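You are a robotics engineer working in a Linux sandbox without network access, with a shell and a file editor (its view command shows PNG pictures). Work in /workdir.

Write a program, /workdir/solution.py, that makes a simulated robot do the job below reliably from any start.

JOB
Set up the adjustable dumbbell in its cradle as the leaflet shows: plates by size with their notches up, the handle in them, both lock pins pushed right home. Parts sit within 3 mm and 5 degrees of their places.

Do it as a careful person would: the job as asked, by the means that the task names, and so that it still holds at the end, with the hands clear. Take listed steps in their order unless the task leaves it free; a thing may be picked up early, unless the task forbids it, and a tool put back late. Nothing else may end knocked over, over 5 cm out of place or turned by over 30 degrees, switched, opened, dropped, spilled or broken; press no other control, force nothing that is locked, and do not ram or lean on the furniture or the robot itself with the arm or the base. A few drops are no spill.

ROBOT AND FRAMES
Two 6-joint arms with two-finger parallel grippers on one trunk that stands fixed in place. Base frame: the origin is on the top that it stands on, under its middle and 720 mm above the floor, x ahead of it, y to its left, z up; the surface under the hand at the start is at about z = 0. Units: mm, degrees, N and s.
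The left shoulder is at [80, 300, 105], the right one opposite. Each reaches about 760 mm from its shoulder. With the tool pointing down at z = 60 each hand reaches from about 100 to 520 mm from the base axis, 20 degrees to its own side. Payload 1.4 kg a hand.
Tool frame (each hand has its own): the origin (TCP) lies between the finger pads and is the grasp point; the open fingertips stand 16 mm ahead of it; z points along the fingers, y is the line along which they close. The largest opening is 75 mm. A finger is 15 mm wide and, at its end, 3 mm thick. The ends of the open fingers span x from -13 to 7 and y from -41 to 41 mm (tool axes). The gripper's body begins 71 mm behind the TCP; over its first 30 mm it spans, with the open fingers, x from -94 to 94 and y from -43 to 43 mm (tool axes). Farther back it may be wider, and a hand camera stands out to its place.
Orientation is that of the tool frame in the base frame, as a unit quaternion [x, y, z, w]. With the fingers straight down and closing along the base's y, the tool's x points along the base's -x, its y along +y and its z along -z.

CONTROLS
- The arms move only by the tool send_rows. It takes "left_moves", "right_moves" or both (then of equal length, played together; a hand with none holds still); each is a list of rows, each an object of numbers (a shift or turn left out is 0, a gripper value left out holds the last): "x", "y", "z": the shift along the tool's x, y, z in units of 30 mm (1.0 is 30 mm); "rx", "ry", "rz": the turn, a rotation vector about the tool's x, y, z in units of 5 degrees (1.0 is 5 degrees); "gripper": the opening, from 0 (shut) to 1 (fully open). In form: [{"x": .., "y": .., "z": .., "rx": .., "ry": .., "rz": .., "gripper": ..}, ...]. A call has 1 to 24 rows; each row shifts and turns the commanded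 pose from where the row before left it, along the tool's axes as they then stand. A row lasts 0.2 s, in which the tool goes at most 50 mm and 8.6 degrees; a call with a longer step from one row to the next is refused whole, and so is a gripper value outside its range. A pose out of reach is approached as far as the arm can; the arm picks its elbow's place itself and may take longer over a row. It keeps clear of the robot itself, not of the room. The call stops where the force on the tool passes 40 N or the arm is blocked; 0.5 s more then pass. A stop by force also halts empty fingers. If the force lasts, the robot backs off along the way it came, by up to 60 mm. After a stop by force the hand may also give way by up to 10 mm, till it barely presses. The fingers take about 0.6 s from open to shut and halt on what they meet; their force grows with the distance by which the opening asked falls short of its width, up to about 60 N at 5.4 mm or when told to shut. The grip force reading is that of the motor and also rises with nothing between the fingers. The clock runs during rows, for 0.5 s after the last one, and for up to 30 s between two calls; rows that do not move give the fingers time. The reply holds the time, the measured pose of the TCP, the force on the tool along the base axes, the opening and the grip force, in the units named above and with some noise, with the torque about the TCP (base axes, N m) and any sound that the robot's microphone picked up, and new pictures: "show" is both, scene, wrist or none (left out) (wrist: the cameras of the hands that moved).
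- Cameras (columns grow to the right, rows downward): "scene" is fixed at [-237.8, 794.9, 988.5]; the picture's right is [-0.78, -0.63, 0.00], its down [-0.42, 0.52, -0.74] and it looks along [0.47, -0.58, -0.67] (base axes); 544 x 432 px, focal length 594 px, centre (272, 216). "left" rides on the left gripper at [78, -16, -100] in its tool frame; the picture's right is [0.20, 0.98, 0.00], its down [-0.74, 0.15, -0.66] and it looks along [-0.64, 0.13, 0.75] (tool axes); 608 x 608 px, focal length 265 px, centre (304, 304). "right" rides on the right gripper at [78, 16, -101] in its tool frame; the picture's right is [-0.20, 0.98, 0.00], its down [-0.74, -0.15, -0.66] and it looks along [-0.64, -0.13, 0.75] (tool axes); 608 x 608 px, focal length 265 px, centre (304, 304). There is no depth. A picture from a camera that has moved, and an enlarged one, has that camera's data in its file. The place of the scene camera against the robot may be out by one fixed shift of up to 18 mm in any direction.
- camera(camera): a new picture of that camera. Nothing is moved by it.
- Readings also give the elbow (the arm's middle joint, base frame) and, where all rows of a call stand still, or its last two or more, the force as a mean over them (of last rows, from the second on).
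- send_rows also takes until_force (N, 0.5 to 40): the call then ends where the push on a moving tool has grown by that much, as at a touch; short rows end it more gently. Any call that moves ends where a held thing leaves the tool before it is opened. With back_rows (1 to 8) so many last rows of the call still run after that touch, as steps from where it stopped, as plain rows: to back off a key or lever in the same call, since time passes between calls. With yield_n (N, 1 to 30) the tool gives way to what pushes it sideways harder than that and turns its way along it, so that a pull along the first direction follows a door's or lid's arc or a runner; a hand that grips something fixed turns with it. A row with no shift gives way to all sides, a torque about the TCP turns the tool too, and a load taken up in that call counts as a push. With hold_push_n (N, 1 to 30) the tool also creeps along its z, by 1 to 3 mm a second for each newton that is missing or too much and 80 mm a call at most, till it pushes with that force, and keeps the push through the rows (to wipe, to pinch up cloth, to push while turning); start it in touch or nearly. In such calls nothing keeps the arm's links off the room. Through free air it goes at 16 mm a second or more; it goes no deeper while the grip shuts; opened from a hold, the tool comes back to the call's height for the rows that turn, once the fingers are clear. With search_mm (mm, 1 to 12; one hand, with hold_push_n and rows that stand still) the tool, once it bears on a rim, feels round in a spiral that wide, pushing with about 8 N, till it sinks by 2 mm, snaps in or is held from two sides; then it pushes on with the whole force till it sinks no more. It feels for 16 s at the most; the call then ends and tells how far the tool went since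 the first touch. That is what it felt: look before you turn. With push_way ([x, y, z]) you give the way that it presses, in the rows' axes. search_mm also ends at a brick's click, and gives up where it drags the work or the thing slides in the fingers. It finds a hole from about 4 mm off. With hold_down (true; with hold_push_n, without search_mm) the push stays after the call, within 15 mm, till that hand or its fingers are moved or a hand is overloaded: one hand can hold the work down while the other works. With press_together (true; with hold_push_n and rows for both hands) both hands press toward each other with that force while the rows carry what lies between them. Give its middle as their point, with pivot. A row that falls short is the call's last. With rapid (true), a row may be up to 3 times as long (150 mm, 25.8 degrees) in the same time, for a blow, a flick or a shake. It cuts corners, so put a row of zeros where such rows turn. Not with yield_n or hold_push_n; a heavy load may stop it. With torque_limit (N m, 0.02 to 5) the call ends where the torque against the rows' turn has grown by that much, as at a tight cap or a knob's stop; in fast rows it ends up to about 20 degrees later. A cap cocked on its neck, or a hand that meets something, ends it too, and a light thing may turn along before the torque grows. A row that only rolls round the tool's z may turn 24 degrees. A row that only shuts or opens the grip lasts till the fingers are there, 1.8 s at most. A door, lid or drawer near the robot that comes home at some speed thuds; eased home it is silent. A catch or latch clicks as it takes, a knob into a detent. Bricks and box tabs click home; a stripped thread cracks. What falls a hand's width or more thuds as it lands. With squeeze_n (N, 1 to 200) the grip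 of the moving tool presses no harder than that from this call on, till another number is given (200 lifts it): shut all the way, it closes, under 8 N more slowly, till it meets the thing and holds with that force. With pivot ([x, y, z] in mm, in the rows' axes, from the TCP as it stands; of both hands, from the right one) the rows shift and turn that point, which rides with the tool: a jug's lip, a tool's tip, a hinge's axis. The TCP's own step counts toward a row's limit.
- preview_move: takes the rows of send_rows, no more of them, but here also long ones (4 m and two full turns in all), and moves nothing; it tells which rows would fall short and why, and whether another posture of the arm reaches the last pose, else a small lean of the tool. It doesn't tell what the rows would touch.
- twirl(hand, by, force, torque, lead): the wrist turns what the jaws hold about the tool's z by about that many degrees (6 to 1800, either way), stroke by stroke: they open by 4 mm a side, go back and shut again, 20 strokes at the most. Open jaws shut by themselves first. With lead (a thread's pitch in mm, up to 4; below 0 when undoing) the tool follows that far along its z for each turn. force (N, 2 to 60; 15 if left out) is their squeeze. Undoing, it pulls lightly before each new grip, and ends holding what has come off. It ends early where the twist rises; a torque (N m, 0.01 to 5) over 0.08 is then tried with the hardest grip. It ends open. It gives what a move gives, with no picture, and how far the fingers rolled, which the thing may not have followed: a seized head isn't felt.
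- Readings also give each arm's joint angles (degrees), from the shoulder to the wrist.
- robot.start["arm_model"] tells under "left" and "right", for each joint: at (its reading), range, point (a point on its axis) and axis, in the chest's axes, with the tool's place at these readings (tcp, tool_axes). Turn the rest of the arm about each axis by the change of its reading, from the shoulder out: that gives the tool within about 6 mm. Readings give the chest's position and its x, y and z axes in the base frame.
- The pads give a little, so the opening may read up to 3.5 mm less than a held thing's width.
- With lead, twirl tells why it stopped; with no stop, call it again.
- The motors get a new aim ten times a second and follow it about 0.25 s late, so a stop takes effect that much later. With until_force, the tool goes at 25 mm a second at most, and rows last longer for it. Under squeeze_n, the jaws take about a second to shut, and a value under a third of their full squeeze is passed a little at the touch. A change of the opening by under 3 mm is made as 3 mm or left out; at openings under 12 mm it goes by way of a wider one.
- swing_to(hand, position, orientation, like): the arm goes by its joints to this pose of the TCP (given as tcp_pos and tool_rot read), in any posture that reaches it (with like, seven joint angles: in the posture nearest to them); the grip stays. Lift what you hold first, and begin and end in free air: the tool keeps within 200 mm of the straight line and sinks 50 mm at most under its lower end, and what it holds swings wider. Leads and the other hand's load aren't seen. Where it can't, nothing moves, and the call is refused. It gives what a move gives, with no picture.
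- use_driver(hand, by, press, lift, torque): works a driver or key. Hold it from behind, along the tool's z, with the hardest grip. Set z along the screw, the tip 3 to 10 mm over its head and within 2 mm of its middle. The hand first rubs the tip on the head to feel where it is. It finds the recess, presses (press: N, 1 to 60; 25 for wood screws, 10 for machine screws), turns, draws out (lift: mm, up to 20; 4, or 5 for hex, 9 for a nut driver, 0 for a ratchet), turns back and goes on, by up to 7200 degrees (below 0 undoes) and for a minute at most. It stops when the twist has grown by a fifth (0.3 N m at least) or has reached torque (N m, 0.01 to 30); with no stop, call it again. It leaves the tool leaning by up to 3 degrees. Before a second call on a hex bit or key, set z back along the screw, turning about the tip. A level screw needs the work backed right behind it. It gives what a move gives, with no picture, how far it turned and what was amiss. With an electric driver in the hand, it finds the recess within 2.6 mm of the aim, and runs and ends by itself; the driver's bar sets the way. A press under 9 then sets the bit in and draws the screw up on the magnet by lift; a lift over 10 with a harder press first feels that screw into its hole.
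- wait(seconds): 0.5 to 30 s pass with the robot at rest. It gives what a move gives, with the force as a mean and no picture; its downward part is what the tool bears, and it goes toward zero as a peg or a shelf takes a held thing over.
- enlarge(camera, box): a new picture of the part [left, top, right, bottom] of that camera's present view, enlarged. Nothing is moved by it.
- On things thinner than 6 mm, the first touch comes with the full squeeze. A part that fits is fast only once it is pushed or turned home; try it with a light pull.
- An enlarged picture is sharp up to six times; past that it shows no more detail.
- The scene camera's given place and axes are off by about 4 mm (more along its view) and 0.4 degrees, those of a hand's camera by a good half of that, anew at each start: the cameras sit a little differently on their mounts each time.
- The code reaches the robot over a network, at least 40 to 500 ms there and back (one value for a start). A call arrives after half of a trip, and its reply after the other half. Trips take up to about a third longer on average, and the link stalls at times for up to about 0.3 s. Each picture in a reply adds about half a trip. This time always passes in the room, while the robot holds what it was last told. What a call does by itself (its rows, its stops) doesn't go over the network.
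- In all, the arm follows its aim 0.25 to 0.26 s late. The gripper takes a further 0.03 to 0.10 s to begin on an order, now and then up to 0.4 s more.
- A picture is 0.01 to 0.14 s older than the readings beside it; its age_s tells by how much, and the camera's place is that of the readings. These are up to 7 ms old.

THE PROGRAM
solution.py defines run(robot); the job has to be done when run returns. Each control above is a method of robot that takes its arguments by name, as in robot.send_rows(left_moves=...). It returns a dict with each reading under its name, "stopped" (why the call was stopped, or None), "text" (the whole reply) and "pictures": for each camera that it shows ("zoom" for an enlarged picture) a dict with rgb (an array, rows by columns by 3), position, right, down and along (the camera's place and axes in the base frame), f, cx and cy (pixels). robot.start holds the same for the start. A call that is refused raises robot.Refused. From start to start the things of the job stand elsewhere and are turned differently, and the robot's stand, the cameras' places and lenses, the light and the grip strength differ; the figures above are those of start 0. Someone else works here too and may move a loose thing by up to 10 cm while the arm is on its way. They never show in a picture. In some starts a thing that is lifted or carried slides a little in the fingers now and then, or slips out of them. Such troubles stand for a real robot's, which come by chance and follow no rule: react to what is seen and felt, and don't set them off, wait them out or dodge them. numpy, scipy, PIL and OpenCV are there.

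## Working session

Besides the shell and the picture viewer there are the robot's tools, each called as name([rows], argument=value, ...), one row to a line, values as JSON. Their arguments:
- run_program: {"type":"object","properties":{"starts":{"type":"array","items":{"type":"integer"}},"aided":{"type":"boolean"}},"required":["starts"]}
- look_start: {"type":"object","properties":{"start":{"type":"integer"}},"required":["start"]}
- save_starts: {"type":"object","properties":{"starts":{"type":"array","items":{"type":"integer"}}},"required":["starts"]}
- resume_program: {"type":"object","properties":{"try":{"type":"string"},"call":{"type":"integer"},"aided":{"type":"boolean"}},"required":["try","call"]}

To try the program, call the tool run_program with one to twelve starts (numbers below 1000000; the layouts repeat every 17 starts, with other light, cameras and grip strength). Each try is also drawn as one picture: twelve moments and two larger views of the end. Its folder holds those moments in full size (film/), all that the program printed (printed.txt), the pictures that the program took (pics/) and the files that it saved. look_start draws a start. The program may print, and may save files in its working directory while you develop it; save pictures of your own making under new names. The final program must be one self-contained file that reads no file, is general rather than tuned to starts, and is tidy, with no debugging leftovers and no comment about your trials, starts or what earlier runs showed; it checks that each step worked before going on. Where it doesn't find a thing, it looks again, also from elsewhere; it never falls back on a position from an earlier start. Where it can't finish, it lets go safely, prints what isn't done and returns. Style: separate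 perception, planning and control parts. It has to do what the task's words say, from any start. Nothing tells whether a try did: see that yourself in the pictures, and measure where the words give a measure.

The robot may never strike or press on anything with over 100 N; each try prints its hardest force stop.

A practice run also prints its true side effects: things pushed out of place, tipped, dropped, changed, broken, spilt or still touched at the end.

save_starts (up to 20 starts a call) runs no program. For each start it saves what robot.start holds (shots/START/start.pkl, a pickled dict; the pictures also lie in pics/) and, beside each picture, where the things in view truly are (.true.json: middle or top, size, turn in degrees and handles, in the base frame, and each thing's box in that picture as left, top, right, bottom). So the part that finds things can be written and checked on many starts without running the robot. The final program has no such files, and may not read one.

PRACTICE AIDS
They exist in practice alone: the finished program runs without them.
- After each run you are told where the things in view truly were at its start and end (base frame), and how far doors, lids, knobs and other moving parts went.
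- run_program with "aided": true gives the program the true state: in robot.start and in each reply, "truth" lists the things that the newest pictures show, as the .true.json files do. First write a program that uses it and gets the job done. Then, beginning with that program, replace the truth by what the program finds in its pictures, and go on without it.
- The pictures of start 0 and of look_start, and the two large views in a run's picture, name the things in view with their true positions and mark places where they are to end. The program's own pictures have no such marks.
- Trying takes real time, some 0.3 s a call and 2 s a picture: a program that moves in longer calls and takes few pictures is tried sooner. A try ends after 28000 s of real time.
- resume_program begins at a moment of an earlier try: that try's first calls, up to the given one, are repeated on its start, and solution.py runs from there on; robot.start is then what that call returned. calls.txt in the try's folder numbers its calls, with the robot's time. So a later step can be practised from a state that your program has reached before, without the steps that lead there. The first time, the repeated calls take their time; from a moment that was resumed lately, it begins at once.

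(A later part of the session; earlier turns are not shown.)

```bash
cd /workdir/dev; cat src/a_base.py src/b_shapes.py
```

```text
"""Sets up the adjustable dumbbell in its cradle: plates by size, the handle, both lock pins.

The file has four parts: the shapes of the things, perception (fitting those shapes to the
hand cameras' pictures), control (arms with soft, rubbing joints) and planning (the job's steps).
Lengths are in mm, angles in degrees, and a pose is a 4x4 matrix.
"""
from collections import namedtuple
from contextlib import suppress
from functools import cached_property
from itertools import product

import cv2
import numpy as np
from scipy.optimize import lsq_linear
from scipy.spatial import ConvexHull
from scipy.spatial.transform import Rotation

RAD = np.pi / 180


def pose(p=(0, 0, 0), R=None):
    T = np.eye(4)
    T[:3, 3] = p
    if R is not None:
        T[:3, :3] = R
    return T


def turn(x=0.0, y=0.0, z=0.0):
    """The pose that only turns, by a rotation vector."""
    return pose(R=Rotation.from_rotvec([x, y, z], degrees=True).as_matrix())


def shift(x=0.0, y=0.0, z=0.0):
    return pose((x, y, z))


def inv(T):
    return pose(-T[:3, :3].T @ T[:3, 3], T[:3, :3].T)


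def apply(T, points):
    """The points as moved by the pose T, or by each of a stack of poses."""
    moved = np.asarray(points, float) @ T[..., :3, :3].swapaxes(-1, -2)
    return moved + (T[:3, 3] if T.ndim == 2 else T[:, None, :3, 3])


def from_twist(x):
    """The pose for six numbers, a shift and a rotation vector; or a pose for each row of six."""
    x = np.asarray(x, float)
    T = np.zeros(x.shape[:-1] + (4, 4))
    T[..., :3, :3] = Rotation.from_rotvec(x[..., 3:] * RAD).as_matrix()
    T[..., :3, 3], T[..., 3, 3] = x[..., :3], 1
    return T


def to_twist(T):
    return np.r_[T[:3, 3], Rotation.from_matrix(T[:3, :3]).as_rotvec(degrees=True)]


def adjoint(T):
    """Carries a small twist from the frame T to the frame that T is given in."""
    R = T[:3, :3]
    return np.block([[R, np.cross(T[:3, 3], R.T).T * RAD], [np.zeros((3, 3)), R]])


def spread(*sigmas):
    """A twist's covariance from six standard deviations, or from one for shifts and one for turns."""
    return np.diag(np.repeat(sigmas, 6 // len(sigmas)).astype(float) ** 2)


def carried(T, cov):
    return adjoint(T) @ cov @ adjoint(T).T


def heading(T):
    """The turn about the vertical that brings the base's y axis to the y axis of T."""
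    return np.degrees(np.arctan2(-T[0, 1], T[1, 1]))


def levelled(T):
    return shift(*T[:3, 3]) @ turn(z=heading(T))


def at_height(T, z):
    return shift(z=z - T[2, 3]) @ T


def angle_between(a, b):
    return np.linalg.norm(to_twist(inv(a) @ b)[3:])


def box_corners(middle, halves):
    return middle + (np.indices((2, 2, 2)).reshape(3, -1).T * 2 - 1) * halves
# ---------------------------------------------------------------------------------------------
# Shapes. Each thing is a set of prisms along its own y axis, with z up.
# ---------------------------------------------------------------------------------------------

COLOURS = dict(table=(165, 165, 150), grey=(90, 95, 105), red=(140, 35, 40), blue=(30, 50, 125),
               black=(42, 42, 42), steel=(105, 115, 120), orange=(170, 65, 20),
               yellow=(170, 145, 15), wood=(105, 75, 45), dark_red=(50, 12, 14))
PLATE_RADIUS = dict(red=40.0, blue=46.0, black=52.0)      # in the leaflet's order
PLATE_THICKNESS = 10.0
NOTCH_HALF = 12.0
AXIS_HEIGHT = 62.0
DIVIDER_TOP = 45.4
FIRST_DIVIDER, SLOT_PITCH = 76.9, 13.8
SLOTS = dict(red=(5, 4), blue=(3, 2), black=(1, 0))       # counted from the middle outward
COLLAR_RADIUS, COLLAR_FACE = 40.0, 75.0
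HOLE_DROP, HOLE_RADIUS = 26.0, 4.8
PIN_LENGTH, KNOB_LENGTH, KNOB_RADIUS = 96.0, 22.0, 11.9
FINGERTIP = 16.0
WIDE_GAP = 15.0
FINGER_SECTIONS = [(16, -7, 3), (0, -16, 7), (-20, -30, 16), (-40, -55, 24), (-58, -85, 28)]   # z, far x, thickness


class Shape:
    """Convex pieces, each given as (corners, colour)."""

    def __init__(self, pieces):
        self.pieces = pieces
        planes, starts, ends = [], [], []
        for corners, _ in pieces:
            faces = ConvexHull(corners).equations
            faces = faces[[k for k, face in enumerate(faces) if not np.isclose(faces[:k], face).all(1).any()]]
            lies_on = (np.abs(corners @ faces[:, :3].T + faces[:, 3]) < 1e-4).astype(int)
            a, b = np.nonzero(np.triu(lies_on @ lies_on.T >= 2, 1))
            planes.append(faces)
            starts.append(corners[a])
            ends.append(corners[b])
        counts = [len(faces) for faces in planes]
        self.normals, self.offsets = np.vstack(planes)[:, :3], -np.vstack(planes)[:, 3]
        self.first, self.piece_of = np.cumsum(counts) - counts, np.repeat(np.arange(len(counts)), counts)
        self.starts, self.ends = np.vstack(starts), np.vstack(ends)
        self.tones = np.log([COLOURS[colour] for _, colour in pieces])
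        self.corners = np.vstack([corners for corners, _ in pieces])
        self.halves = np.ptp(self.corners, axis=0) / 2
        self.middle = self.corners.min(0) + self.halves
        self.radius = np.linalg.norm(self.corners - self.middle, axis=1).max()

    def joined(self, other, T):
        """This shape with another one fixed to it at pose T."""
        return Shape(self.pieces + [(apply(T, corners), colour) for corners, colour in other.pieces])

    def edge_points(self, spacing):
        """Points along all edges, and the edges' directions there."""
        span = self.ends - self.starts
        length = np.linalg.norm(span, axis=1)
        count = np.maximum(1, (length / spacing).astype(int))
        edge = np.repeat(np.arange(len(count)), count)
        part = (np.arange(len(edge)) - np.repeat(np.cumsum(count) - count, count) + 0.5) / count[edge]
        return self.starts[edge] + span[edge] * part[:, None], (span / length[:, None])[edge]

    @cached_property
    def wire(self):
        return np.vstack([self.corners, self.edge_points(7)[0]])

    def distance(self, points):
        """About how far the nearest of the points lies outside the shape; below zero if it lies inside."""
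        points = points[(np.abs(points - self.middle) < self.halves + WIDE_GAP).all(1)]
        return np.maximum.reduceat(points @ self.normals.T - self.offsets, self.first, 1).min(initial=WIDE_GAP)

    @cached_property
    def inner_points(self):
        """Points spread through the pieces, and their colours."""
        rng = np.random.default_rng(0)
        areas = np.cumsum([ConvexHull(corners).area for corners, _ in self.pieces])
        chosen = [self.pieces[k] for k in np.searchsorted(areas, np.linspace(0.01, 0.99, 60) * areas[-1])]
        points = [rng.dirichlet(np.full(len(corners), 1.5 / len(corners))) @ corners for corners, _ in chosen]
        return np.array(points), np.array([colour for _, colour in chosen])

    def trace(self, T, rays):
        """Depth, normal and tone where rays from the origin first meet the shape at pose T."""
        normals = self.normals @ T[:3, :3].T
        slope = (rays @ normals.T).astype(np.float32)
        slope[np.abs(slope) < 1e-9] = 1e-9
        t = (self.offsets + normals @ T[:3, 3]).astype(np.float32) / slope
        entering = np.where(slope < 0, t, -np.inf)
        near = np.maximum.reduceat(entering, self.first, 1)
        far = np.minimum.reduceat(np.where(slope > 0, t, np.inf), self.first, 1)
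        near = np.where((near < far) & (near > 0), near, np.inf)
        piece = near.argmin(1)
        face = np.where(self.piece_of == piece[:, None], entering, -np.inf).argmax(1)
        return near.min(1), normals[face], self.tones[piece]


def gap(bodies, others):
    """The least gap that the bodies leave to the others. A body is (shape, pose)."""
    gaps = [WIDE_GAP]
    for (a, A), (b, B) in product(bodies, others):
        if np.linalg.norm(apply(A, a.middle) - apply(B, b.middle)) < a.radius + b.radius + WIDE_GAP:
            gaps += [a.distance(apply(inv(A) @ B, b.wire)), b.distance(apply(inv(B) @ A, a.wire))]
    return min(gaps)


def lowest(bodies):
    return min(apply(T, shape.corners)[:, 2].min() for shape, T in bodies)


def prisms_shape(prisms):
    """A shape of prisms along y, each given as (corners in x and z, y from, y to, colour)."""
    return Shape([(np.array([(x, y, z) for x, z in corners for y in (y0, y1)], float), colour)
                  for corners, y0, y1, colour in prisms])


def rectangle(x0, x1, z0, z1):
    return [(x0, z0), (x1, z0), (x1, z1), (x0, z1)]


def polygon(radius, sides):
    """A regular polygon that stands on a flat; the radius is that of its flats."""
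    a = (np.arange(sides) + 0.5) * 2 * np.pi / sides
    return np.c_[np.sin(a), np.cos(a)] * radius / np.cos(np.pi / sides)


def cradle_shape():
    """The origin is on the bench, under the cradle's middle."""
    half, base = 55.5, 7.2
    prisms = [(rectangle(-59.1, 59.1, 0, base), -177.4, 177.4, 'grey')]
    seats = [(COLLAR_RADIUS, 52, 76.9), (52, 76.9, 104.5), (46, 104.5, 132.1), (40, 132.1, 161.1)]
    for end in (-1, 1):
        for radius, y0, y1 in seats:
            floor, flat = AXIS_HEIGHT - radius, 0.425 * radius
            prisms.append((rectangle(-half, half, base, floor), end * y0, end * y1, 'grey'))
            for side in (-1, 1):
                cheek = [(flat, floor), (half, floor), (half, floor + 18), (flat + 18, floor + 18)]
                prisms.append((np.array(cheek) * [side, 1], end * y0, end * y1, 'grey'))
        for k in range(7):
            y = end * (FIRST_DIVIDER + k * SLOT_PITCH)
            for side in (-1, 1):
                wall = rectangle(side * 17.15, side * half, base, DIVIDER_TOP)
                prisms.append((wall, y - 1.4, y + 1.4, 'grey'))
    return prisms_shape(prisms)


def plate_shape(colour):
    """An octagon with its notch up; the origin is its middle."""
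    r, n, h = PLATE_RADIUS[colour], NOTCH_HALF, PLATE_THICKNESS / 2
    a = r * np.tan(np.pi / 8)
    prong = np.array([(n, -r), (a, -r), (r, -a), (r, a), (a, r), (n + 2, r), (n, r - 3)])
    throat = np.array([(0, -r), (n, -r), (n, -3), (8.5, -8.5), (0, -n)])
    parts = [(part * [side, 1], -h, h, colour) for side in (-1, 1)
             for part in (prong, throat[[0, 1, 3, 4]], throat[[1, 2, 3]])]
    return prisms_shape(parts + [(polygon(HOLE_RADIUS - 0.4, 8) - [0, HOLE_DROP], -h - 0.05, h + 0.05, 'black')])


def handle_shape():
    """The origin is the middle of the grip; the holes in its collars, which are left out, face down."""
    prisms = [(polygon(14, 20), -55, 55, 'orange')]
    for end in (-1, 1):
        prisms += [(polygon(COLLAR_RADIUS, 8), end * 55, end * COLLAR_FACE, 'black'),
                   (polygon(10, 20), end * COLLAR_FACE, end * 162, 'steel')]
    return prisms_shape(prisms)


def lathed(rings, sides):
    """The corners of a round piece along y, from rings given as (y, radius)."""
    return np.array([(x, y, z) for y, radius in rings for x, z in polygon(radius, sides)])


def pin_shape():
    """The origin is where the shaft leaves the knob; the shaft points along -y."""
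    knob = [(0, KNOB_RADIUS - 1), (1, KNOB_RADIUS), (KNOB_LENGTH - 1, KNOB_RADIUS), (KNOB_LENGTH, KNOB_RADIUS - 1)]
    shaft = [(-PIN_LENGTH, 1.6), (5 - PIN_LENGTH, 4), (0, 4)]
    return Shape([(lathed(knob, 20), 'yellow'), (lathed(shaft, 12), 'steel')])


def finger_shape(side):
    """In the tool's frame, with the jaws shut."""
    sections = [[(x, side * y, z) for x in (far, 7) for y in (0, thick)] for z, far, thick in FINGER_SECTIONS]
    return Shape([(np.array(a + b, float), 'black') for a, b in zip(sections, sections[1:])])


FINGERS = {side: finger_shape(side) for side in (-1, 1)}
PALM = prisms_shape([(rectangle(-92, 8, -88, -58), -45, 45, 'black'),         # the fingers' rail
                     (rectangle(-92, -12, -135, -88), -32, 32, 'black'),      # their motor
                     (rectangle(-12, 66, -130, -112), -25, 25, 'black'),      # the camera's boom
                     (rectangle(66, 97, -130, -94), -30, 30, 'black'),        # the camera
                     (rectangle(-122, 34, -215, -135), -75, 75, 'black')])    # the wrist


def finger_bodies(tool, opening):
    return [(shape, tool @ shift(y=side * opening / 2)) for side, shape in FINGERS.items()]


CRADLE_BLOCKS = prisms_shape([(rectangle(-59.1, 59.1, 0, 7.2), -177.4, 177.4, 'grey'),
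                              (rectangle(-55.5, 55.5, 0, 44), -161, -52, 'grey'),
                              (rectangle(-55.5, 55.5, 0, 44), 52, 161, 'grey')])
RACK_CELL = prisms_shape([(rectangle(-30, 30, 0, 5), -19, 19, 'wood'),
                          (rectangle(-29, 29, 5, 25), -19, -6, 'wood'), (rectangle(-29, 29, 5, 25), 6, 19, 'wood')])
HOLE = prisms_shape([(polygon(HOLE_RADIUS, 32), -0.1, 0.1, 'dark_red')])
LEAFLET_ROOM = prisms_shape([([(172, 0), (370, 0), (370, 272)], -290, 290, 'table')])    # it leans behind the cradle


class Kind:
    """A kind of thing. Height is that of its origin as it is laid out; alike lists turns that don't show."""

    def __init__(self, name, shape, colour, height, alike, weight=0.0, blocks=None, holder=None):
        self.name, self.shape, self.colour, self.height = name, shape, colour, height
        self.alike, self.weight, self.holder = np.array(alike), weight, holder
        self.blocks = blocks or shape       # a plainer shape with the same outline

    def plainest(self, T):
        """Of the poses that look like T, the one that is most upright and turned least."""
        return max(T @ self.alike, key=lambda T: 10 * T[2, 2] + T[1, 1])


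EITHER_WAY = [turn(), turn(z=180)]
EIGHT_ROLLS = [turn(y=roll) for roll in range(0, 360, 45)]


def plate_kind(colour, radius):
    shape = plate_shape(colour)
    return Kind(f'{colour} plate', shape, colour, radius + 5, EITHER_WAY, 2.6 * (radius / 40) ** 2,
                Shape(shape.pieces[:-1]), RACK_CELL)


CRADLE = Kind('cradle', cradle_shape(), 'grey', 0.0, EITHER_WAY, blocks=CRADLE_BLOCKS)
HANDLE = Kind('handle', handle_shape(), 'orange', COLLAR_RADIUS, EITHER_WAY, 6.5)
PIN = Kind('lock pin', pin_shape(), 'yellow', 12.0, [turn(y=roll) for roll in range(0, 360, 2)])
PLATES = {colour: plate_kind(colour, radius) for colour, radius in PLATE_RADIUS.items()}
```

```bash
cd /workdir/dev; cat src/f_workplace.py
```

```text
# ---------------------------------------------------------------------------------------------
# Planning: what is known of the things, and the skills that all steps share.
# ---------------------------------------------------------------------------------------------

TRAVEL_HEIGHT = 142.0            # of the lowest part of a hand and its load, clear of all plates
WORK_AREA = np.mgrid[60:540:4, -520:521:4].reshape(2, -1).T.astype(float)     # in the base frame
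# Where a hand looks from, as (fingertips, yaw, pitch) for the left hand; the right one mirrors them.
FIRST_LOOKOUTS = [((345, 110, 150), 0, 15), ((345, 210, 150), 0, 15), ((270, 110, 150), 0, 15),
                  ((420, 150, 150), 0, 22), ((345, 330, 150), 0, 15), ((190, 200, 150), 0, 15)]      # base frame
LOOKOUTS = dict(behind=((90, 275, 165), 0, 22), far_behind=((100, 370, 165), 10, 25), beside=((10, 260, 160), 0, 15),
                before=((-100, 270, 150), 0, 12), middle=((-130, 70, 150), -60, 12), near=((-190, 150, 150), -30, 15),
                over=((60, 70, 175), -20, 25), across=((-70, 300, 155), -70, 15), outside=((-90, 380, 160), 10, 15))
SEARCH_LOOKOUTS = [((-20, 0, 165), 0, 22), ((0, 50, 165), -45, 24), ((0, -50, 165), 45, 24),       # round a place
                   ((55, 0, 175), 0, 22), ((-110, 0, 160), 0, 18), ((0, 150, 165), -20, 22), ((0, -150, 165), 20, 22)]


class Trouble(Exception):
    """A step did not go as meant."""


def hand_pose(tip, yaw=0.0, pitch=0.0, tilt=0.0):
    """The tool's pose by its fingertips. Pitch points them away from the camera, tilt away from the robot."""
    down = pose(R=np.diag([-1.0, 1.0, -1.0]))
    return shift(*tip) @ turn(y=-tilt) @ turn(z=yaw) @ turn(y=-pitch) @ down @ shift(z=-FINGERTIP)


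def lookout_pose(lookout, side):
    (x, y, z), yaw, pitch = lookout
    return hand_pose((x, side * y, z), side * yaw, pitch)


class Thing:
    def __init__(self, kind, place):
        self.kind, self.pose = kind, place
        self.strayed = False         # it has fallen or been moved, and may lie in any way
        self.missed = []             # the grasps that have failed on it


class Grasp:
    """The tool's pose on a thing. The hand stops to look at these heights over a place this far back from it."""

    def __init__(self, place, width, opening, heights=(70, 0), back=30):
        self.pose, self.width, self.opening, self.heights, self.back = place, width, opening, heights, back

    def tool(self, place, height=None):
        """The tool's pose on a thing at this place, or at a height on the way there."""
        return place @ self.pose if height is None else shift(z=height) @ place @ self.pose @ shift(z=-self.back)


class Hold:
    """A thing in a hand, and its pose in the tool's frame."""

    def __init__(self, arm, thing, grasp):
        self.arm, self.thing, self.grasp = arm, thing, grasp
        self.note(thing.pose)

    @property
    def pose(self):
        return self.arm.tool @ self.inhand

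    def note(self, place):
        """Takes over a measured pose; a plate held by its faces always lies flat between the pads."""
        self.inhand = inv(self.arm.tool) @ place
        if self.grasp.width == PLATE_THICKNESS:
            y, z = np.sign(self.inhand[:3, 1]) * [0, 1, 0], self.inhand[:3, 2] * [1, 0, 1]
            z /= np.linalg.norm(z)
            self.inhand = pose(self.inhand[:3, 3] * [1, 0, 1], np.c_[np.cross(y, z), y, z])
        self.thing.pose = self.pose


class Workplace:
    def __init__(self, robot):
        self.arms = {sign: Arm(robot, sign) for sign in SIDE_NAMES}
        self.cradle = CRADLE.shape       # with all that has been put into it
        self.loose, self.lost, self.holders = [], [], []
        self.hold = None
        self.busy = set()                # the arms that may be in the other one's way

    # Moving

    def held_by(self, arm):
        return self.hold if self.hold and self.hold.arm is arm else None

    def go(self, arm, *stops, **options):
        stopped = None if arm.move(*stops, **options) else arm.stopped
        if self.held_by(arm):
            self.hold.thing.pose = self.hold.pose
            self.check_grip()
        if stopped:
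            raise Trouble(f'the {arm.side} arm did not get there ({stopped})')

    def carry(self, *places, **options):
        """Takes the held thing through these poses."""
        self.go(self.hold.arm, *[place @ inv(self.hold.inhand) for place in places], **options)

    def aloft(self, arm, tool):
        """This pose of the tool, raised if need be till the hand and its load pass over everything."""
        hold = self.held_by(arm)
        bodies = [(PALM, tool), *finger_bodies(tool, arm.width)]
        bodies += [(hold.thing.kind.shape, tool @ hold.inhand)] if hold else []
        return shift(z=max(0, TRAVEL_HEIGHT - lowest(bodies))) @ tool

    def travel(self, arm, goal, opening=None):
        """Takes a hand up, across and down to the goal."""
        self.busy.add(arm)
        stops = [self.aloft(arm, T) for T in arm.way(self.aloft(arm, arm.tool), self.aloft(arm, goal))]
        pace = 18 if self.held_by(arm) else 30
        if stops[0][2, 3] > arm.tool[2, 3] + 25:
            self.go(arm, stops.pop(0), pace=pace * 2 / 3)
        self.go(arm, *stops, goal, pace=pace, opening=None if self.held_by(arm) else opening)

    def park(self, arm):
        """Takes a hand up out of the way, to where it overlooks the cradle's other end."""
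        post = hand_pose((-20, arm.sign * 170, 230), -60 * arm.sign, 55, 20)
        if np.linalg.norm((arm.tool - post)[:3, 3]) > 30:
            self.travel(arm, post, FULL_OPENING)
            self.observe(arm)
        self.busy.discard(arm)

    def withdraw(self, arm):
        """Takes a hand so far aside that the other one has room for any grasp."""
        self.travel(arm, lookout_pose(LOOKOUTS['outside'], arm.sign))
        self.busy.discard(arm)

    def clear_hands(self):
        for arm in list(self.busy):
            self.park(arm)

    def use(self, side):
        """The arm of this side, with the other one out of its way."""
        if self.arms[-side] in self.busy:
            self.park(self.arms[-side])
        return self.arms[side]

    # Looking

    def bodies(self, but=None):
        return [(thing.kind.shape, thing.pose) for thing in self.loose if thing is not but]

    def around(self, thing=None):
        """All that may hide the thing."""
        return [(self.cradle, np.eye(4)), *self.bodies(thing), *(self.holders if thing and thing.strayed else [])]

    def observe(self, arm, points=None, wary=False):
        view = arm.look(points)
        view.wary = wary
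        arm.orient(view, self.cradle, self.bodies() + self.arms[-arm.sign].fingers)
        return view

    def look_from(self, side, tool):
        self.travel(self.use(side), tool, FULL_OPENING)
        return self.observe(self.arms[side])

    def take_stock(self, side, view, kinds):
        """Notes the things of these kinds that stand laid out in the view and are not known yet."""
        places = apply(self.arms[side].calibration.base, np.c_[WORK_AREA, np.zeros(len(WORK_AREA))])[:, :2]
        places = places[(np.abs(places) > [60, 178]).any(1)]
        for kind in kinds:
            for place in find_all(view, kind, places, self.around()):
                if all(np.linalg.norm(place[:2, 3] - thing.pose[:2, 3]) > 15 for thing in self.loose):
                    self.loose.append(Thing(kind, levelled(kind.plainest(place))))
                    self.holders += [(kind.holder, at_height(levelled(place), 0))] if kind.holder else []

    def find(self, kind, sides, first):
        """A thing of the kind on one of these sides; looks from the named lookout first, then from all."""
        def known():
            things = [thing for thing in self.loose
                      if thing.kind is kind and any(side * thing.pose[1, 3] > -60 for side in sides)]
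            return min(things, key=lambda thing: (not thing.strayed, abs(thing.pose[1, 3])), default=None)
        for side, name in product(sides, sorted(LOOKOUTS, key=lambda name: name != first)):
            if not known():
                view = self.look_from(side, lookout_pose(LOOKOUTS[name], side))
                self.take_stock(side, view, PLATES.values() if kind in PLATES.values() else [kind])
        if not known():
            self.lose(Thing(kind, lookout_pose(LOOKOUTS[first], sides[0])), 'was not found')
        return known()

    def lose(self, thing, why):
        """Notes that a thing has to be searched for, and gives up this go."""
        self.loose = [other for other in self.loose if other is not thing]
        self.lost.append(thing)
        thing.strayed = True
        raise Trouble(f'the {thing.kind.name} {why}')

    def regain(self, thing, place):
        thing.pose = place
        self.lost.remove(thing)
        self.loose.append(thing)

    def search(self):
        """Looks from ever more places for what has got lost, and for what that may have knocked over."""
        near = self.lost[0].pose[:3, 3]
        side = LEFT if near[1] > 0 else RIGHT
        round_it = shift(np.clip(near[0], -60, 105), side * np.clip(side * near[1], 100, 400))
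        goals = [round_it @ lookout_pose(lookout, side) for lookout in SEARCH_LOOKOUTS]
        goals += [lookout_pose(lookout, side) for lookout in LOOKOUTS.values()]
        goals = [goal for goal in goals if side * goal[1, 3] > 45 and self.arms[side].reaches(goal, 3)]
        views = []
        for goal in goals:
            views.append(self.look_from(side, goal))
            if len(views) == 3:
                self.recount(views, near)
            for thing in self.lost[:] if len(views) >= 3 else []:
                place = find_stray(views[-5:], thing.kind, thing.pose[:3, 3], self.around(thing))
                if place is not None:
                    self.regain(thing, place)
            if not self.lost:
                break
        self.lost.clear()
        for name in ('before', 'middle'):         # what else lies there decides where a thing can be put down
            self.take_stock(side, self.look_from(side, lookout_pose(LOOKOUTS[name], side)), [HANDLE, PIN])

    def recount(self, views, near):
        """Measures the things near a place anew; those that no longer show where they stood count as lost."""
        for thing in [thing for thing in self.loose if np.linalg.norm(thing.pose[:2, 3] - near[:2]) < 200]:
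            evidences = [Evidence(view, thing.kind, self.around(thing), True) for view in views]
            place = confirm_stray(evidences, thing.pose, self.around(thing))
            if place is not None and angle_between(place, thing.pose) < 10:
                thing.pose = pose(place[:3, 3], thing.pose[:3, :3])
            elif place is not None or mean_evidence(evidences, thing.pose)[0] < 0:
                with suppress(Trouble):
                    self.lose(thing, 'has been knocked')

    def follow_up(self, arm, thing, slack):
        """Looks again at a thing that the hand is coming to."""
        place = find_near(self.observe(arm), thing.kind, thing.pose, slack, self.around(thing), thing.strayed)
        if place is None or np.linalg.norm(place[:2, 3] - thing.pose[:2, 3]) > 6 * slack:
            self.lose(thing, 'is not where it was')
        if thing.strayed:
            thing.pose = settled(thing.kind.blocks, place, self.around(thing))
        elif thing.kind in PLATES.values() and abs(heading(inv(thing.pose) @ place)) < 5:
            thing.pose = pose(place[:3, 3], thing.pose[:3, :3])      # edge on, a plate's turn shows poorly
        else:
            thing.pose = levelled(place)

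    # Holding

    def pick(self, arm, thing, grasp):
        """Comes to a thing by stages, looking at each, and grips it."""
        self.travel(arm, grasp.tool(thing.pose, grasp.heights[0]), grasp.opening)
        self.follow_up(arm, thing, 5)
        thing.missed.append(grasp)
        for height in grasp.heights[1:]:
            self.go(arm, grasp.tool(thing.pose, height), pace=12)
            self.follow_up(arm, thing, 2)
        if grasp.back:
            self.go(arm, grasp.tool(thing.pose) @ shift(z=-grasp.back / 3), pace=6)
            self.follow_up(arm, thing, 2)
            self.go(arm, grasp.tool(thing.pose), pace=4, free=False)
            arm.relax()
        else:
            self.go(arm, grasp.tool(thing.pose), pace=10)
        arm.grip(0)
        if abs(arm.width - grasp.width + 1) > 3:
            arm.grip(grasp.opening)
            self.go(arm, arm.tool @ shift(z=-grasp.back), pace=8)
            self.lose(thing, 'was missed by the grip')
        thing.missed.clear()
        self.hold = Hold(arm, thing, grasp)
        arm.bear(self.hold.inhand[:3, 3], (0, 0, -thing.kind.weight))

    def check_grip(self):
        hold = self.hold
        if hold.arm.stopped:
            hold.arm.grip(0)
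        if hold.arm.width < hold.grasp.width - 5:
            self.hold = None
            hold.arm.bear()
            self.lose(hold.thing, 'slipped out of the fingers')

    def look_at_held(self, cov):
        """Measures anew how the held thing lies in the fingers."""
        hold = self.hold
        view = self.observe(hold.arm)
        fit = sight(view, hold.thing.kind.shape, hold.pose, cov, self.around(hold.thing), enough=0.42)
        hold.note(fit.pose if fit.support > 0.25 else hold.pose)

    def release(self, opening):
        """Lets go of the held thing, with no push left on it."""
        arm = self.hold.arm
        arm.bear()
        arm.relax()
        arm.grip(opening)
        self.hold = None

    def set_down(self, rest):
        """Stands or lays the held thing on the bench in this pose."""
        hold = self.hold
        arm, thing = hold.arm, hold.thing
        self.travel(arm, shift(z=45) @ rest @ inv(hold.inhand))
        for height, doubt in ((20, 3), (8, 1)):
            self.look_at_held(spread(doubt, doubt))
            self.carry(shift(z=height) @ rest, pace=8)
        self.carry(shift(z=-4) @ rest, pace=4, free=False)
        self.release(hold.grasp.opening)
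        thing.pose, thing.strayed = thing.kind.plainest(shift(*(hold.pose - rest)[:2, 3]) @ rest), True
        self.go(arm, arm.tool @ shift(z=-40), pace=6)

    # Choosing grasps

    def obstacles(self, arm, thing):
        other = self.arms[-arm.sign]
        return [(self.cradle, np.eye(4)), (LEAFLET_ROOM, np.eye(4)), (PALM, other.tool), *other.fingers,
                *self.bodies(thing), *self.holders]

    def room(self, arm, thing, grasp, place):
        """The least gap that the hand leaves on its way to the thing at this place; -inf if it can't get there."""
        tool = grasp.tool(place)
        way = [tool @ shift(z=-4), tool @ shift(z=-15), grasp.tool(place, 0), grasp.tool(place, 40)]
        too_low = lowest([(PALM, tool)]) < 7 or lowest(finger_bodies(way[0], grasp.opening)) < 0
        if tool[2, 2] > -0.42 or too_low or not (arm.reaches(tool) and arm.reaches(way[-1], 10)):
            return -np.inf
        obstacles = self.obstacles(arm, thing)
        return min(min(gap(finger_bodies(T, grasp.opening), obstacles), gap([(PALM, T)], obstacles) - 5) for T in way)

    def plan_rest(self, arm, thing, grasps, rests):
        """The first of these grasps that can put the thing down, in a pose from the earliest group of rests."""
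        obstacles = self.obstacles(arm, thing)
        for group in rests:
            group = [rest for rest in group if gap([(thing.kind.shape, shift(z=WIDE_GAP) @ rest)], obstacles) > 10]
            for grasp, rest in product(grasps, group):
                if self.room(arm, thing, grasp, rest) > 1:
                    return grasp, rest
        raise Trouble(f'there is no way to take the {thing.kind.name} and put it down')

    def plan_regrasp(self, arm, thing, grasps, rests):
        """Plans with the grasps that leave ample room, and with tighter ones only where there are none."""
        rooms = {grasp: self.room(arm, thing, grasp, thing.pose) for grasp in grasps if grasp not in thing.missed}
        for least in (6, 3, 1):
            with suppress(Trouble):
                return self.plan_rest(arm, thing, [grasp for grasp in rooms if rooms[grasp] > least], rests)
        with suppress(Trouble):       # slim fingers that brush a neighbour only shift it a little
            tight = [grasp for grasp in rooms if -8 < rooms[grasp] <= 1]
            return self.plan_rest(arm, thing, sorted(tight, key=rooms.get, reverse=True), rests)
        self.lose(thing, 'lies where the hand has no room')
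```

```bash
cd /workdir/dev; sed -n 1,330p src/g_steps.py
```

```text
# ---------------------------------------------------------------------------------------------
# Planning: the job's steps. Each one looks before it acts and checks what it has done; after a
# Trouble it is called again, and goes on from the state that things are in.
# ---------------------------------------------------------------------------------------------

PLATE_TOPS = AXIS_HEIGHT + max(PLATE_RADIUS.values())
ATTEMPTS = 12
FREE_SPOTS = [(-10, 265), (-20, 330), (-130, 160), (-40, 390)]       # beside the cradle's left end; the right one mirrors them


class Bearings:
    """Finds the cradle and calibrates an arm by several views of it."""

    def __init__(self, work, side):
        self.work, self.side, self.name = work, side, f'find the cradle with the {SIDE_NAMES[side]} hand'

    def carry_out(self):
        work = self.work
        arm = work.use(self.side)
        for lookout in FIRST_LOOKOUTS:
            arm.calibration.restart(np.eye(4))
            work.travel(arm, lookout_pose(lookout, self.side), FULL_OPENING)
            if self.recognise(arm) and self.calibrate(arm):
                return
        arm.calibration.restart(np.eye(4))
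        work.busy.discard(arm)
        raise Trouble('the cradle was not found')

    def recognise(self, arm):
        view = arm.look()
        for guess in likely_poses(Evidence(view, CRADLE, []), WORK_AREA[::3], 2):
            arm.calibration.restart(CRADLE.plainest(guess))
            arm.place_view(view)
            if arm.orient(view, CRADLE.shape, least=0.42):
                return True
        return False

    def calibrate(self, arm):
        good = 0
        for lookout in [((-20, 60, 115), -20, 15), ((-20, 110, 145), -80, 20), ((20, 140, 145), 15, 20)]:
            self.work.go(arm, lookout_pose(lookout, self.side))
            good += arm.orient(arm.look(), CRADLE.shape, least=0.4)
        return good >= 2

    def put_aside(self):
        """Nothing is held yet."""


class Fitting:
    """One part's way to its place. A subclass tells how it is grasped, lifted, put in, looked at and mended."""

    def __init__(self, work, name, kind, sides, place):
        self.work, self.name, self.kind, self.sides, self.place = work, name, kind, sides, place
        self.side, self.thing = sides[0], None

    @property
    def arm(self):
        return self.work.arms[self.side]

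    @property
    def off(self):
        """How far the thing is from its place, as a twist."""
        return to_twist(inv(self.place) @ self.thing.pose)

    def is_in(self):
        return (np.abs(self.off) < self.MENDABLE).all()

    def carry_out(self):
        work = self.work
        if work.hold and work.hold.grasp is not self.grasp:
            self.put_aside()
        if work.lost:
            work.search()
        if self.thing not in work.loose:
            self.thing = work.find(self.kind, self.sides, self.LOOKOUT)
        if not work.hold and not self.is_in():
            self.fetch()
        if work.hold:
            self.lift()
            self.put_in()
        self.check()

    def fetch(self):
        """Takes the thing in the usual grasp; one that lies wrong for that is first put right."""
        work, thing = self.work, self.thing
        if thing.strayed:
            work.withdraw(work.arms[-self.side])
        arm = work.use(self.side)
        for _ in range(4):
            if not thing.strayed or thing.pose[2, 2] > 0.975 and work.room(arm, thing, self.grasp, thing.pose) > -2:
                return work.pick(arm, thing, self.grasp)
            grasp, rest = work.plan_regrasp(arm, thing, self.other_grasps, self.rests())
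            work.pick(arm, thing, grasp)
            work.set_down(rest)
        raise Trouble(f'the {self.kind.name} still lies wrong')

    def check(self):
        """Mends what is off, then counts the thing as part of the cradle."""
        work, thing = self.work, self.thing
        work.use(self.side)
        for _ in range(4):
            fit = self.inspect()
            thing.pose = fit.pose
            if fit.support < 0.25 or not self.is_in():
                work.lose(thing, 'does not show at its place')
            if (np.abs(self.off) < self.TOLERANCE).all():
                work.loose.remove(thing)
                work.cradle = work.cradle.joined(self.kind.shape, self.place)
                return
            self.mend()
        raise Trouble(f'the {self.kind.name} does not sit right')

    def check_roll(self, seen):
        """Which side of a fallen thing is up shows best once it is in the hand; a wrong one has to be put right."""
        if angle_between(seen, self.thing.pose) > 20:
            self.work.hold.note(seen)
            self.put_aside()
            raise Trouble(f'the {self.kind.name} has the wrong side up')

    def put_aside(self):
        """Puts down whatever is still in the hand."""
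        hold = self.work.hold
        if hold:
            self.work.withdraw(self.work.arms[-self.side])
            hold.grasp = Grasp(inv(hold.inhand), hold.grasp.width, hold.grasp.opening)
            self.work.set_down(self.work.plan_rest(hold.arm, hold.thing, [hold.grasp], self.rests())[1])

    def on_free_spots(self, height, turns):
        return [shift(x, self.side * y, height) @ T for x, y in FREE_SPOTS for T in turns]


class PlateFitting(Fitting):
    LOOKOUT = 'behind'
    TOLERANCE, MENDABLE = [3, 3, 3, 4, 3.5, 4], [9, 5, 9, 8, 22, 8]

    def __init__(self, work, colour, end, slot):
        name = f'seat a {colour} plate in slot {slot + 1} of the {SIDE_NAMES[end]} end'
        place = shift(0, end * (FIRST_DIVIDER + SLOT_PITCH * (slot + 0.5)), AXIS_HEIGHT)
        super().__init__(work, name, PLATES[colour], [end], place)
        self.radius = radius = PLATE_RADIUS[colour]
        self.grasp = Grasp(hand_pose((-19, 0, radius - 12), 0, 20), PLATE_THICKNESS, 27, (137 - 2 * radius, 20), 0)
        # The fingers must stay above the outer neighbour, so the plate drops the last bit by itself.
        self.drop = 2 if slot == 5 else 8 if slot == SLOTS[colour][0] else 14

    @cached_property
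    def other_grasps(self):
        """By the faces, anywhere round the rim; or across the ring, from the notch to one of the flats."""
        radius, grasps = self.radius, []
        for opening, pitch, yaw, angle in product((27, 19), (10, -5, 25, -20, 40), (0, 180), range(45, 360, 45)):
            place = turn(y=angle) @ hand_pose((0, 0, radius - 16), yaw, pitch)
            grasps.append(Grasp(place, PLATE_THICKNESS, opening))
        leans = (35, 20, 10, 0, 45, 55, 72, 88, -10, -20, -35)
        for flat, lean, way, face in product((90, -90, 180, 135, -135), leans, (1, -1), EITHER_WAY):
            inner, along = (NOTCH_HALF, -0.2 * radius * np.sign(flat)) if abs(flat) == 90 else (8.5, 0)
            tip = along, (radius + inner) / 2, 7 * abs(np.sin(lean * RAD)) - 4.5
            place = face @ turn(y=flat) @ turn(x=90) @ hand_pose(tip, 90 - 90 * way, lean) @ shift(x=1.5 * (lean < 20))
            grasps.append(Grasp(place, radius - inner, radius - inner + (14 if lean < 60 else 9)))
        plate = [(self.kind.shape, np.eye(4))]
        return [grasp for grasp in grasps if gap(finger_bodies(grasp.pose, grasp.opening), plate) > 2]

    def rests(self):
        """Best notch up; else ever nearer to that, or flat with the notch towards the robot."""
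        yaws = [turn(z=yaw) @ way for yaw in (0, 25, -25) for way in EITHER_WAY]
        upright = [self.on_free_spots(self.radius, [yaw @ turn(y=roll * sign) for yaw in yaws for sign in (1, -1)])
                   for roll in (0, 45, 90, 135, 180)]
        flat = [turn(z=yaw) @ turn(x=90) @ way for yaw in (-90, -135, -45, 180, 0) for way in EITHER_WAY]
        return [*upright[:3], self.on_free_spots(PLATE_THICKNESS / 2, flat), *upright[3:]]

    def face_view(self):
        """The plate over its end of the cradle, as the other hand sees it."""
        other = self.work.arms[-self.side]
        self.work.park(other)
        return self.work.observe(other, box_corners((0, self.thing.pose[1, 3], 90), (110, 40, 100)))

    def sight_face(self):
        cov, others = spread(6, 0.7, 6, 0.3, 10, 0.3), self.work.around(self.thing) + self.arm.fingers
        return sight(self.face_view(), self.kind.shape, self.thing.pose, cov, others)

    def measure(self, both_hands):
        """Measures anew how the held plate lies: its face by the other hand, its edge by the holding one."""
        work, hold = self.work, self.work.hold
        face = self.sight_face() if both_hands else None
        view = work.observe(self.arm, np.r_[box_corners((0, hold.pose[1, 3], DIVIDER_TOP), (58, 30, 0)),
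                                            box_corners(hold.pose[:3, 3], (40, 8, 40))])
        slack = 0.7
        if face:
            hold.note(face.pose if face.support > 0.3 else hold.pose)
            slack = 0.7 if face.support > 0.3 else 3
        cov = spread(slack, 1.5, slack, 0.2, slack, 0.2)
        fit = sight(view, self.kind.shape, hold.pose, cov, work.around(self.thing), 0.4)
        if fit.support > 0.22:
            self.arm.calibration.learn_pad_plane(apply(inv(view.pose), fit.pose[:3, 3]))
        hold.note(fit.pose if fit.support > 0.22 else hold.pose)

    def bring(self, height, aside, both_hands=False, **options):
        """Aims the plate at a pose over its place; returns by how much it misses that."""
        self.work.carry(shift(0, aside, height) @ self.place, **options)
        self.measure(both_hands)
        return self.off - [0, aside, height, 0, 0, 0]

    @property
    def carrying_height(self):
        return PLATE_TOPS + 10 + 1.05 * self.radius

    def lift(self):
        here = self.thing.pose
        self.work.carry(shift(z=25) @ here, at_height(levelled(here), self.carrying_height), pace=20)

    def put_in(self):
        work, place, arm = self.work, self.place, self.arm
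        hover = DIVIDER_TOP + self.radius - AXIS_HEIGHT + 8
        work.carry(at_height(shift(y=-4 * self.side) @ place, self.carrying_height) @ turn(y=-12))
        work.carry(shift(0, -4 * self.side, hover + 14) @ place, pace=15)
        self.measure(both_hands=True)
        if self.thing.strayed:
            rolls, others = self.thing.pose @ EIGHT_ROLLS, work.around(self.thing) + arm.fingers
            self.check_roll(best_shown([self.face_view()], self.kind.shape, rolls, others))
        for aside in (0, 0, 2, -2, 4, -4):
            for k in range(4):
                off = self.bring(hover - 2 * k, aside, pace=6)
                if abs(off[0]) < 2.5 and abs(off[1]) < 0.7:
                    break
            if self.bring(self.drop, aside, both_hands=True, pace=5, free=False)[2] < 4.5:
                break
            work.carry(shift(0, aside, hover + 8) @ place, pace=8)
        else:
            raise Trouble(f'the {self.kind.name} does not go into its slot')
        work.release(16)
        self.thing.pose, self.thing.strayed = place, False
        work.go(arm, at_height(arm.tool, 150), pace=15)

    def inspect(self):
        return self.sight_face()

    def mend(self):
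        """Rolls a plate that hangs askew in its seat back, with the shut fingertips in its notch."""
        work, arm = self.work, self.arm
        x, _, z = apply(self.thing.pose, [0, 0, self.radius - 9])

        def tip(x, height):
            return hand_pose((x, self.place[1, 3], z + height), 0, 15)
        work.travel(arm, tip(x, 30), 0)
        for height in (14, 0):
            work.observe(arm)
            work.go(arm, tip(x, height), pace=5, free=height > 0)
        work.go(arm, tip(-3.5 * np.sign(x), 0), pace=3, free=False)
        work.go(arm, tip(0, 0), tip(0, 40), pace=6)


class HandleFitting(Fitting):
    LOOKOUT = 'middle'
    TOLERANCE, MENDABLE = [3, 3, 3.5, 3, 4, 3], [5, 5, 5, 4, 6, 4]
    CARRYING_HEIGHT = PLATE_TOPS + COLLAR_RADIUS + 15

    def __init__(self, work):
        super().__init__(work, 'lay the handle in the plates', HANDLE, [RIGHT, LEFT], shift(z=AXIS_HEIGHT))
        self.other_grasps = [Grasp(hand_pose((0, 0, 0), yaw, 8, tilt) @ shift(z=FINGERTIP - 3), 28, 50)
                             for tilt in range(0, 360, 15) for yaw in (90, -90)]
        self.grasp, self.seen = None, None

    def rests(self):
        """Before the cradle; best with its holes down, else ever nearer to that."""
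        return [[shift(x, 0, COLLAR_RADIUS) @ way @ turn(y=sign * roll)
                 for x in (-140, -170) for way in EITHER_WAY for sign in (1, -1)] for roll in range(0, 181, 45)]

    def fetch(self):
        self.side = LEFT if (inv(self.work.arms[RIGHT].calibration.base) @ self.thing.pose)[1, 3] > 70 else RIGHT
        self.grasp = Grasp(hand_pose((0, 0, 0), -90 * self.side, 8, 16) @ shift(z=FINGERTIP - 3), 28, 60, (100, 50), 0)
        super().fetch()

    def lift(self):
        self.work.carry(at_height(levelled(self.thing.pose), self.CARRYING_HEIGHT), pace=12)

    def measure(self):
        """Along its axis the holding hand sees the handle better, across it the other hand does."""
        work, thing = self.work, self.thing
        work.look_at_held(spread(1, 1, 1, 3, 1, 1))
        view = work.observe(work.arms[-self.side])
        cov = spread(2, 2, 1.5, 0.7, 1, 0.7)
        fit = sight(view, HANDLE.shape, thing.pose, cov, work.around(thing) + self.arm.fingers, 0.45)
        self.seen = to_twist(inv(self.place) @ fit.pose) if fit.support > 0.28 else self.off
        self.seen[1] += 0.7 * (self.off[1] - self.seen[1])
        return view

    def bring(self, height, aside=0.0, **options):
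        """Moves the handle by as much as it was last seen to be off; returns whether it got down that far."""
        correction = shift(0, aside, height) @ self.place @ inv(self.place @ from_twist(self.seen))
        self.work.go(self.arm, correction @ self.arm.tool, **options)
        self.measure()
        return self.seen[2] < height + 4.5

    def steer(self, height, across, along, aside=0.0):
        for k in (3, 2, 1, 0):
            if not self.bring(height + k, aside, pace=6) and self.seen[2] > height + 10:
                return False
            if abs(self.seen[0]) + abs(self.seen[5]) * RAD * 160 < across and abs(self.seen[1] - aside) < along:
                break
        return True

    def put_in(self):
        work, arm = self.work, self.arm
        work.look_at_held(spread(2, 2, 2, 3, 3, 2))
        work.travel(work.arms[-self.side], hand_pose((0, -self.side * 235, 215), 90 * self.side, 35, 18), FULL_OPENING)
        work.carry(at_height(self.place, self.CARRYING_HEIGHT), pace=15)
        self.check_roll(roll_by_hole(self.measure(), self.place @ from_twist(self.seen)))
        if not (self.steer(98, 4, 1.2) and self.steer(78, 4, 2) and self.steer(64, 1.8, 2)):
            raise Trouble('the handle does not pass the plates')
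        for aside in (0, 0, 0, 1, -1, 2, -2):
            if not self.steer(28, 3, 0.7, aside):
                raise Trouble('the handle does not go into the notches')
            if self.bring(10, aside, pace=5, free=False):
                break
        else:
            raise Trouble('the handle does not go down between the dividers')
        self.bring(-4, pace=5, free=False)
        if self.seen[2] > 4:
            raise Trouble('the handle does not go down into its seats')
        work.release(45)
        self.thing.pose, self.thing.strayed = self.place, False
        work.go(arm, shift(z=100) @ arm.tool, pace=15)

    def inspect(self):
        view = self.work.observe(self.arm)
        return sight(view, HANDLE.shape, self.place, spread(2, 1, 3, 1, 3, 1), self.work.around(self.thing))

    def mend(self):
        self.fetch()
        self.lift()
        self.put_in()
```

```bash
cd /workdir/dev; sed -n '331,$p' src/g_steps.py
```

```text
class PinFitting(Fitting):
    LOOKOUT = 'before'
    TOLERANCE, MENDABLE = [3, 2.2, 3, 5, 180, 5], [6, PIN_LENGTH + 20, 6, 8, 180, 8]
    GRIP_POINT, PUSH = 15.5, 14.0

    def __init__(self, work, end):
        face = FIRST_DIVIDER + SLOT_PITCH * 5.5 + PLATE_THICKNESS / 2
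        super().__init__(work, f'push the {SIDE_NAMES[end]} lock pin home', PIN, [end],
                         turn(z=90 - 90 * end) @ shift(0, face, AXIS_HEIGHT - HOLE_DROP))
        self.bare_spot = self.place @ shift(-70 * end, PIN_LENGTH + 76, 8)
        tool = hand_pose((0, self.GRIP_POINT, 0), 90, -34) @ shift(z=5)
        self.grasp = Grasp(tool, 2 * KNOB_RADIUS, 50, (90, 45, 15), 0)
        by_knob = [Grasp(hand_pose((0, 11, -6), yaw, pitch), 2 * KNOB_RADIUS, 45)
                   for pitch in (10, -15, 30) for yaw in (90, -90)]
        by_shaft = [Grasp(turn(y=roll) @ hand_pose((0, -60, -5), 90 * way, 30 * way), 8, 35)     # for one on its end
                    for roll in range(0, 360, 30) for way in (1, -1)]
        self.other_grasps = by_knob + by_shaft

    def rests(self):
        yaws = [turn(z=90 - 90 * self.side + yaw) for yaw in (0, 25, -25, 90, -90, 135, -135)]
        return [[shift(x, self.side * y, KNOB_RADIUS) @ yaw for x, y in ((-10, 330), (-180, 300)) for yaw in group]
                for group in (yaws[:3], yaws[3:])]

    def carry_out(self):
        """A pin that got lost in its hole is looked for there first."""
        if self.thing in self.work.lost and self.is_in():
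            self.face_hole()
            fit = self.inspect()
            if fit.support > 0.35:
                self.work.regain(self.thing, fit.pose)
        super().carry_out()

    def face_hole(self):
        self.work.travel(self.work.use(self.side), self.place @ shift(0, PIN_LENGTH + 25, 12) @ self.grasp.pose, 50)

    def draw_out(self):
        if self.work.hold and self.is_in():
            self.work.carry(self.place @ shift(y=PIN_LENGTH + 25), pace=6, free=False)

    def put_aside(self):
        self.draw_out()
        super().put_aside()

    def lift(self):
        self.draw_out()
        self.work.carry(at_height(levelled(self.thing.pose), max(60, self.thing.pose[2, 3] + 15)), pace=10)

    @property
    def tip(self):
        """Where the pin's tip is from the mouth of its hole."""
        return apply(inv(self.place) @ self.thing.pose, [0, -PIN_LENGTH, 0])

    def observe(self):
        """The cradle's ends may lie in shadow, so the picture is read warily."""
        return self.work.observe(self.arm, wary=True)

    def measure(self):
        """Takes the pin over the bare bench, where its outline shows well, and measures how it is held."""
        hold = self.work.hold
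        self.work.carry(self.bare_spot, pace=15)
        fit = sight_held_pin(self.arm.look(), hold.pose, self.GRIP_POINT)
        hold.note(fit.pose if fit.support > 0.25 else hold.pose)
        if abs((self.grasp.pose @ hold.inhand)[2, 1]) > np.sin(8 * RAD):
            self.put_aside()
            raise Trouble('the pin has turned in the fingers')

    def sight_hole(self, view, hole):
        """Where the hole shows in the plate's face, from where it should be; the given place if it doesn't show."""
        plate = (PLATES['red'].blocks, self.place @ shift(0, -PLATE_THICKNESS / 2, HOLE_DROP))
        fit = sight(view, HOLE, self.place, spread(2, 0.05, 2, 0.05, 0.05, 0.05), [plate, (PIN.shape, self.thing.pose)])
        return (inv(self.place) @ fit.pose)[:3, 3] if fit.support > 0.45 and fit.count > 30 else hole

    def bring(self, *tips, **options):
        """Takes the tip through these points, given from the mouth of the hole, and looks."""
        self.work.carry(*[self.place @ shift(x, y + PIN_LENGTH, z) for x, y, z in tips], **options)
        return self.observe()

    def enter(self):
        """Puts the tip into the hole and returns the hole's place.

        One camera can't tell well how far off the tip is, so it comes along the line of sight, where that
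        doesn't matter. Each try has a run-up, since the joints are steadiest when they keep their direction.
        """
        hole = np.zeros(3)
        for _ in range(4):
            self.measure()
            self.bring((0, 15, 22), pace=12)
            view = self.bring((0, 12, 0), pace=6)
            hole = self.sight_hole(view, hole)
            line = (inv(self.place) @ view.pose)[:3, 3] - self.tip
            line /= line[1]
            for _ in range(6):
                self.bring(hole + 20 * line, pace=8, free=False)
                hole = self.sight_hole(self.bring(hole + 6 * line, pace=4), hole)
                if np.linalg.norm(self.tip - hole - self.tip[1] * line) < 1.3:
                    break
            self.bring(hole - 2.5 * line, hole - [0, 10, 0], pace=3, free=False)
            if self.tip[1] < -6:
                return hole
            self.bring(hole + [0, 20, 0], pace=8)
        raise Trouble('the pin does not find its hole')

    def put_in(self):
        work, arm = self.work, self.arm
        work.cradle = work.cradle.joined(HOLE, self.place)
        if self.thing.strayed:
            work.travel(arm, shift(z=20) @ self.bare_spot @ inv(work.hold.inhand))
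        hole = self.enter()
        for depth in (40, 70, PIN_LENGTH - 2):
            self.bring(hole - [0, depth, 0], pace=5, free=False)
            if self.tip[1] > 22 - depth:
                raise Trouble('the pin sticks in its hole')
        work.release(50)
        self.thing.strayed = False
        self.back_off()
        self.mend()

    def back_off(self):
        tool = self.arm.tool
        self.work.go(self.arm, shift(y=self.side * 20) @ tool, shift(0, self.side * 45, 12) @ tool, pace=6)

    def inspect(self):
        if self.arm.tool[2, 3] > 100:
            self.face_hole()
        view, others, cov = self.observe(), self.work.around(self.thing), spread(0.7, 4, 0.7, 0.5, 0.1, 0.5)
        fit = sight(view, PIN.shape, self.place, cov, others)
        if fit.support < 0.3:
            fits = [sight(view, PIN.shape, self.place @ shift(y=out), cov, others, 0) for out in range(6, 96, 6)]
            fit = max(fit, *fits, key=lambda fit: fit.support)
        too_deep = max(0, -(inv(self.place) @ fit.pose)[1, 3])       # the knob can't pass the plate
        return fit._replace(pose=fit.pose @ shift(y=too_deep))

    def mend(self):
        """Pushes the pin right home, with the shut fingertips on its knob."""
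        work, arm = self.work, self.arm

        def tip(gap):
            return self.place @ hand_pose((0, KNOB_LENGTH + 6 + gap, -4), 90, -34)
        arm.grip(0)
        work.go(arm, tip(self.off[1] + 12), pace=8)
        self.observe()
        work.go(arm, tip(0), pace=4, free=False)
        arm.bear((0, 0, FINGERTIP), (0, self.side * self.PUSH, 0))
        try:
            work.go(arm, tip(0), pace=4, free=False)
        finally:
            arm.bear()
        self.thing.pose = self.place
        self.back_off()


def job_steps(work):
    """The leaflet's steps, in their order."""
    bearings = [Bearings(work, side) for side in SIDE_NAMES]
    plates = [PlateFitting(work, colour, end, slot)
              for colour in PLATES for end in SIDE_NAMES for slot in SLOTS[colour]]
    return [*bearings, *plates, HandleFitting(work), *[PinFitting(work, end) for end in SIDE_NAMES]]


def attempt(robot, action):
    for _ in range(ATTEMPTS):
        try:
            action()
            return True
        except (Trouble, robot.Refused) as trouble:
            print(f'Trouble: {trouble}.')
    return False


def run(robot):
    work = Workplace(robot)
    steps = job_steps(work)
    while steps and attempt(robot, steps[0].carry_out):
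        steps.pop(0)
    if steps:
        attempt(robot, steps[0].put_aside)
    attempt(robot, work.clear_hands)
    print('Not done: ' + '; '.join(step.name for step in steps) + '.' if steps else 'The dumbbell is set up.')
```

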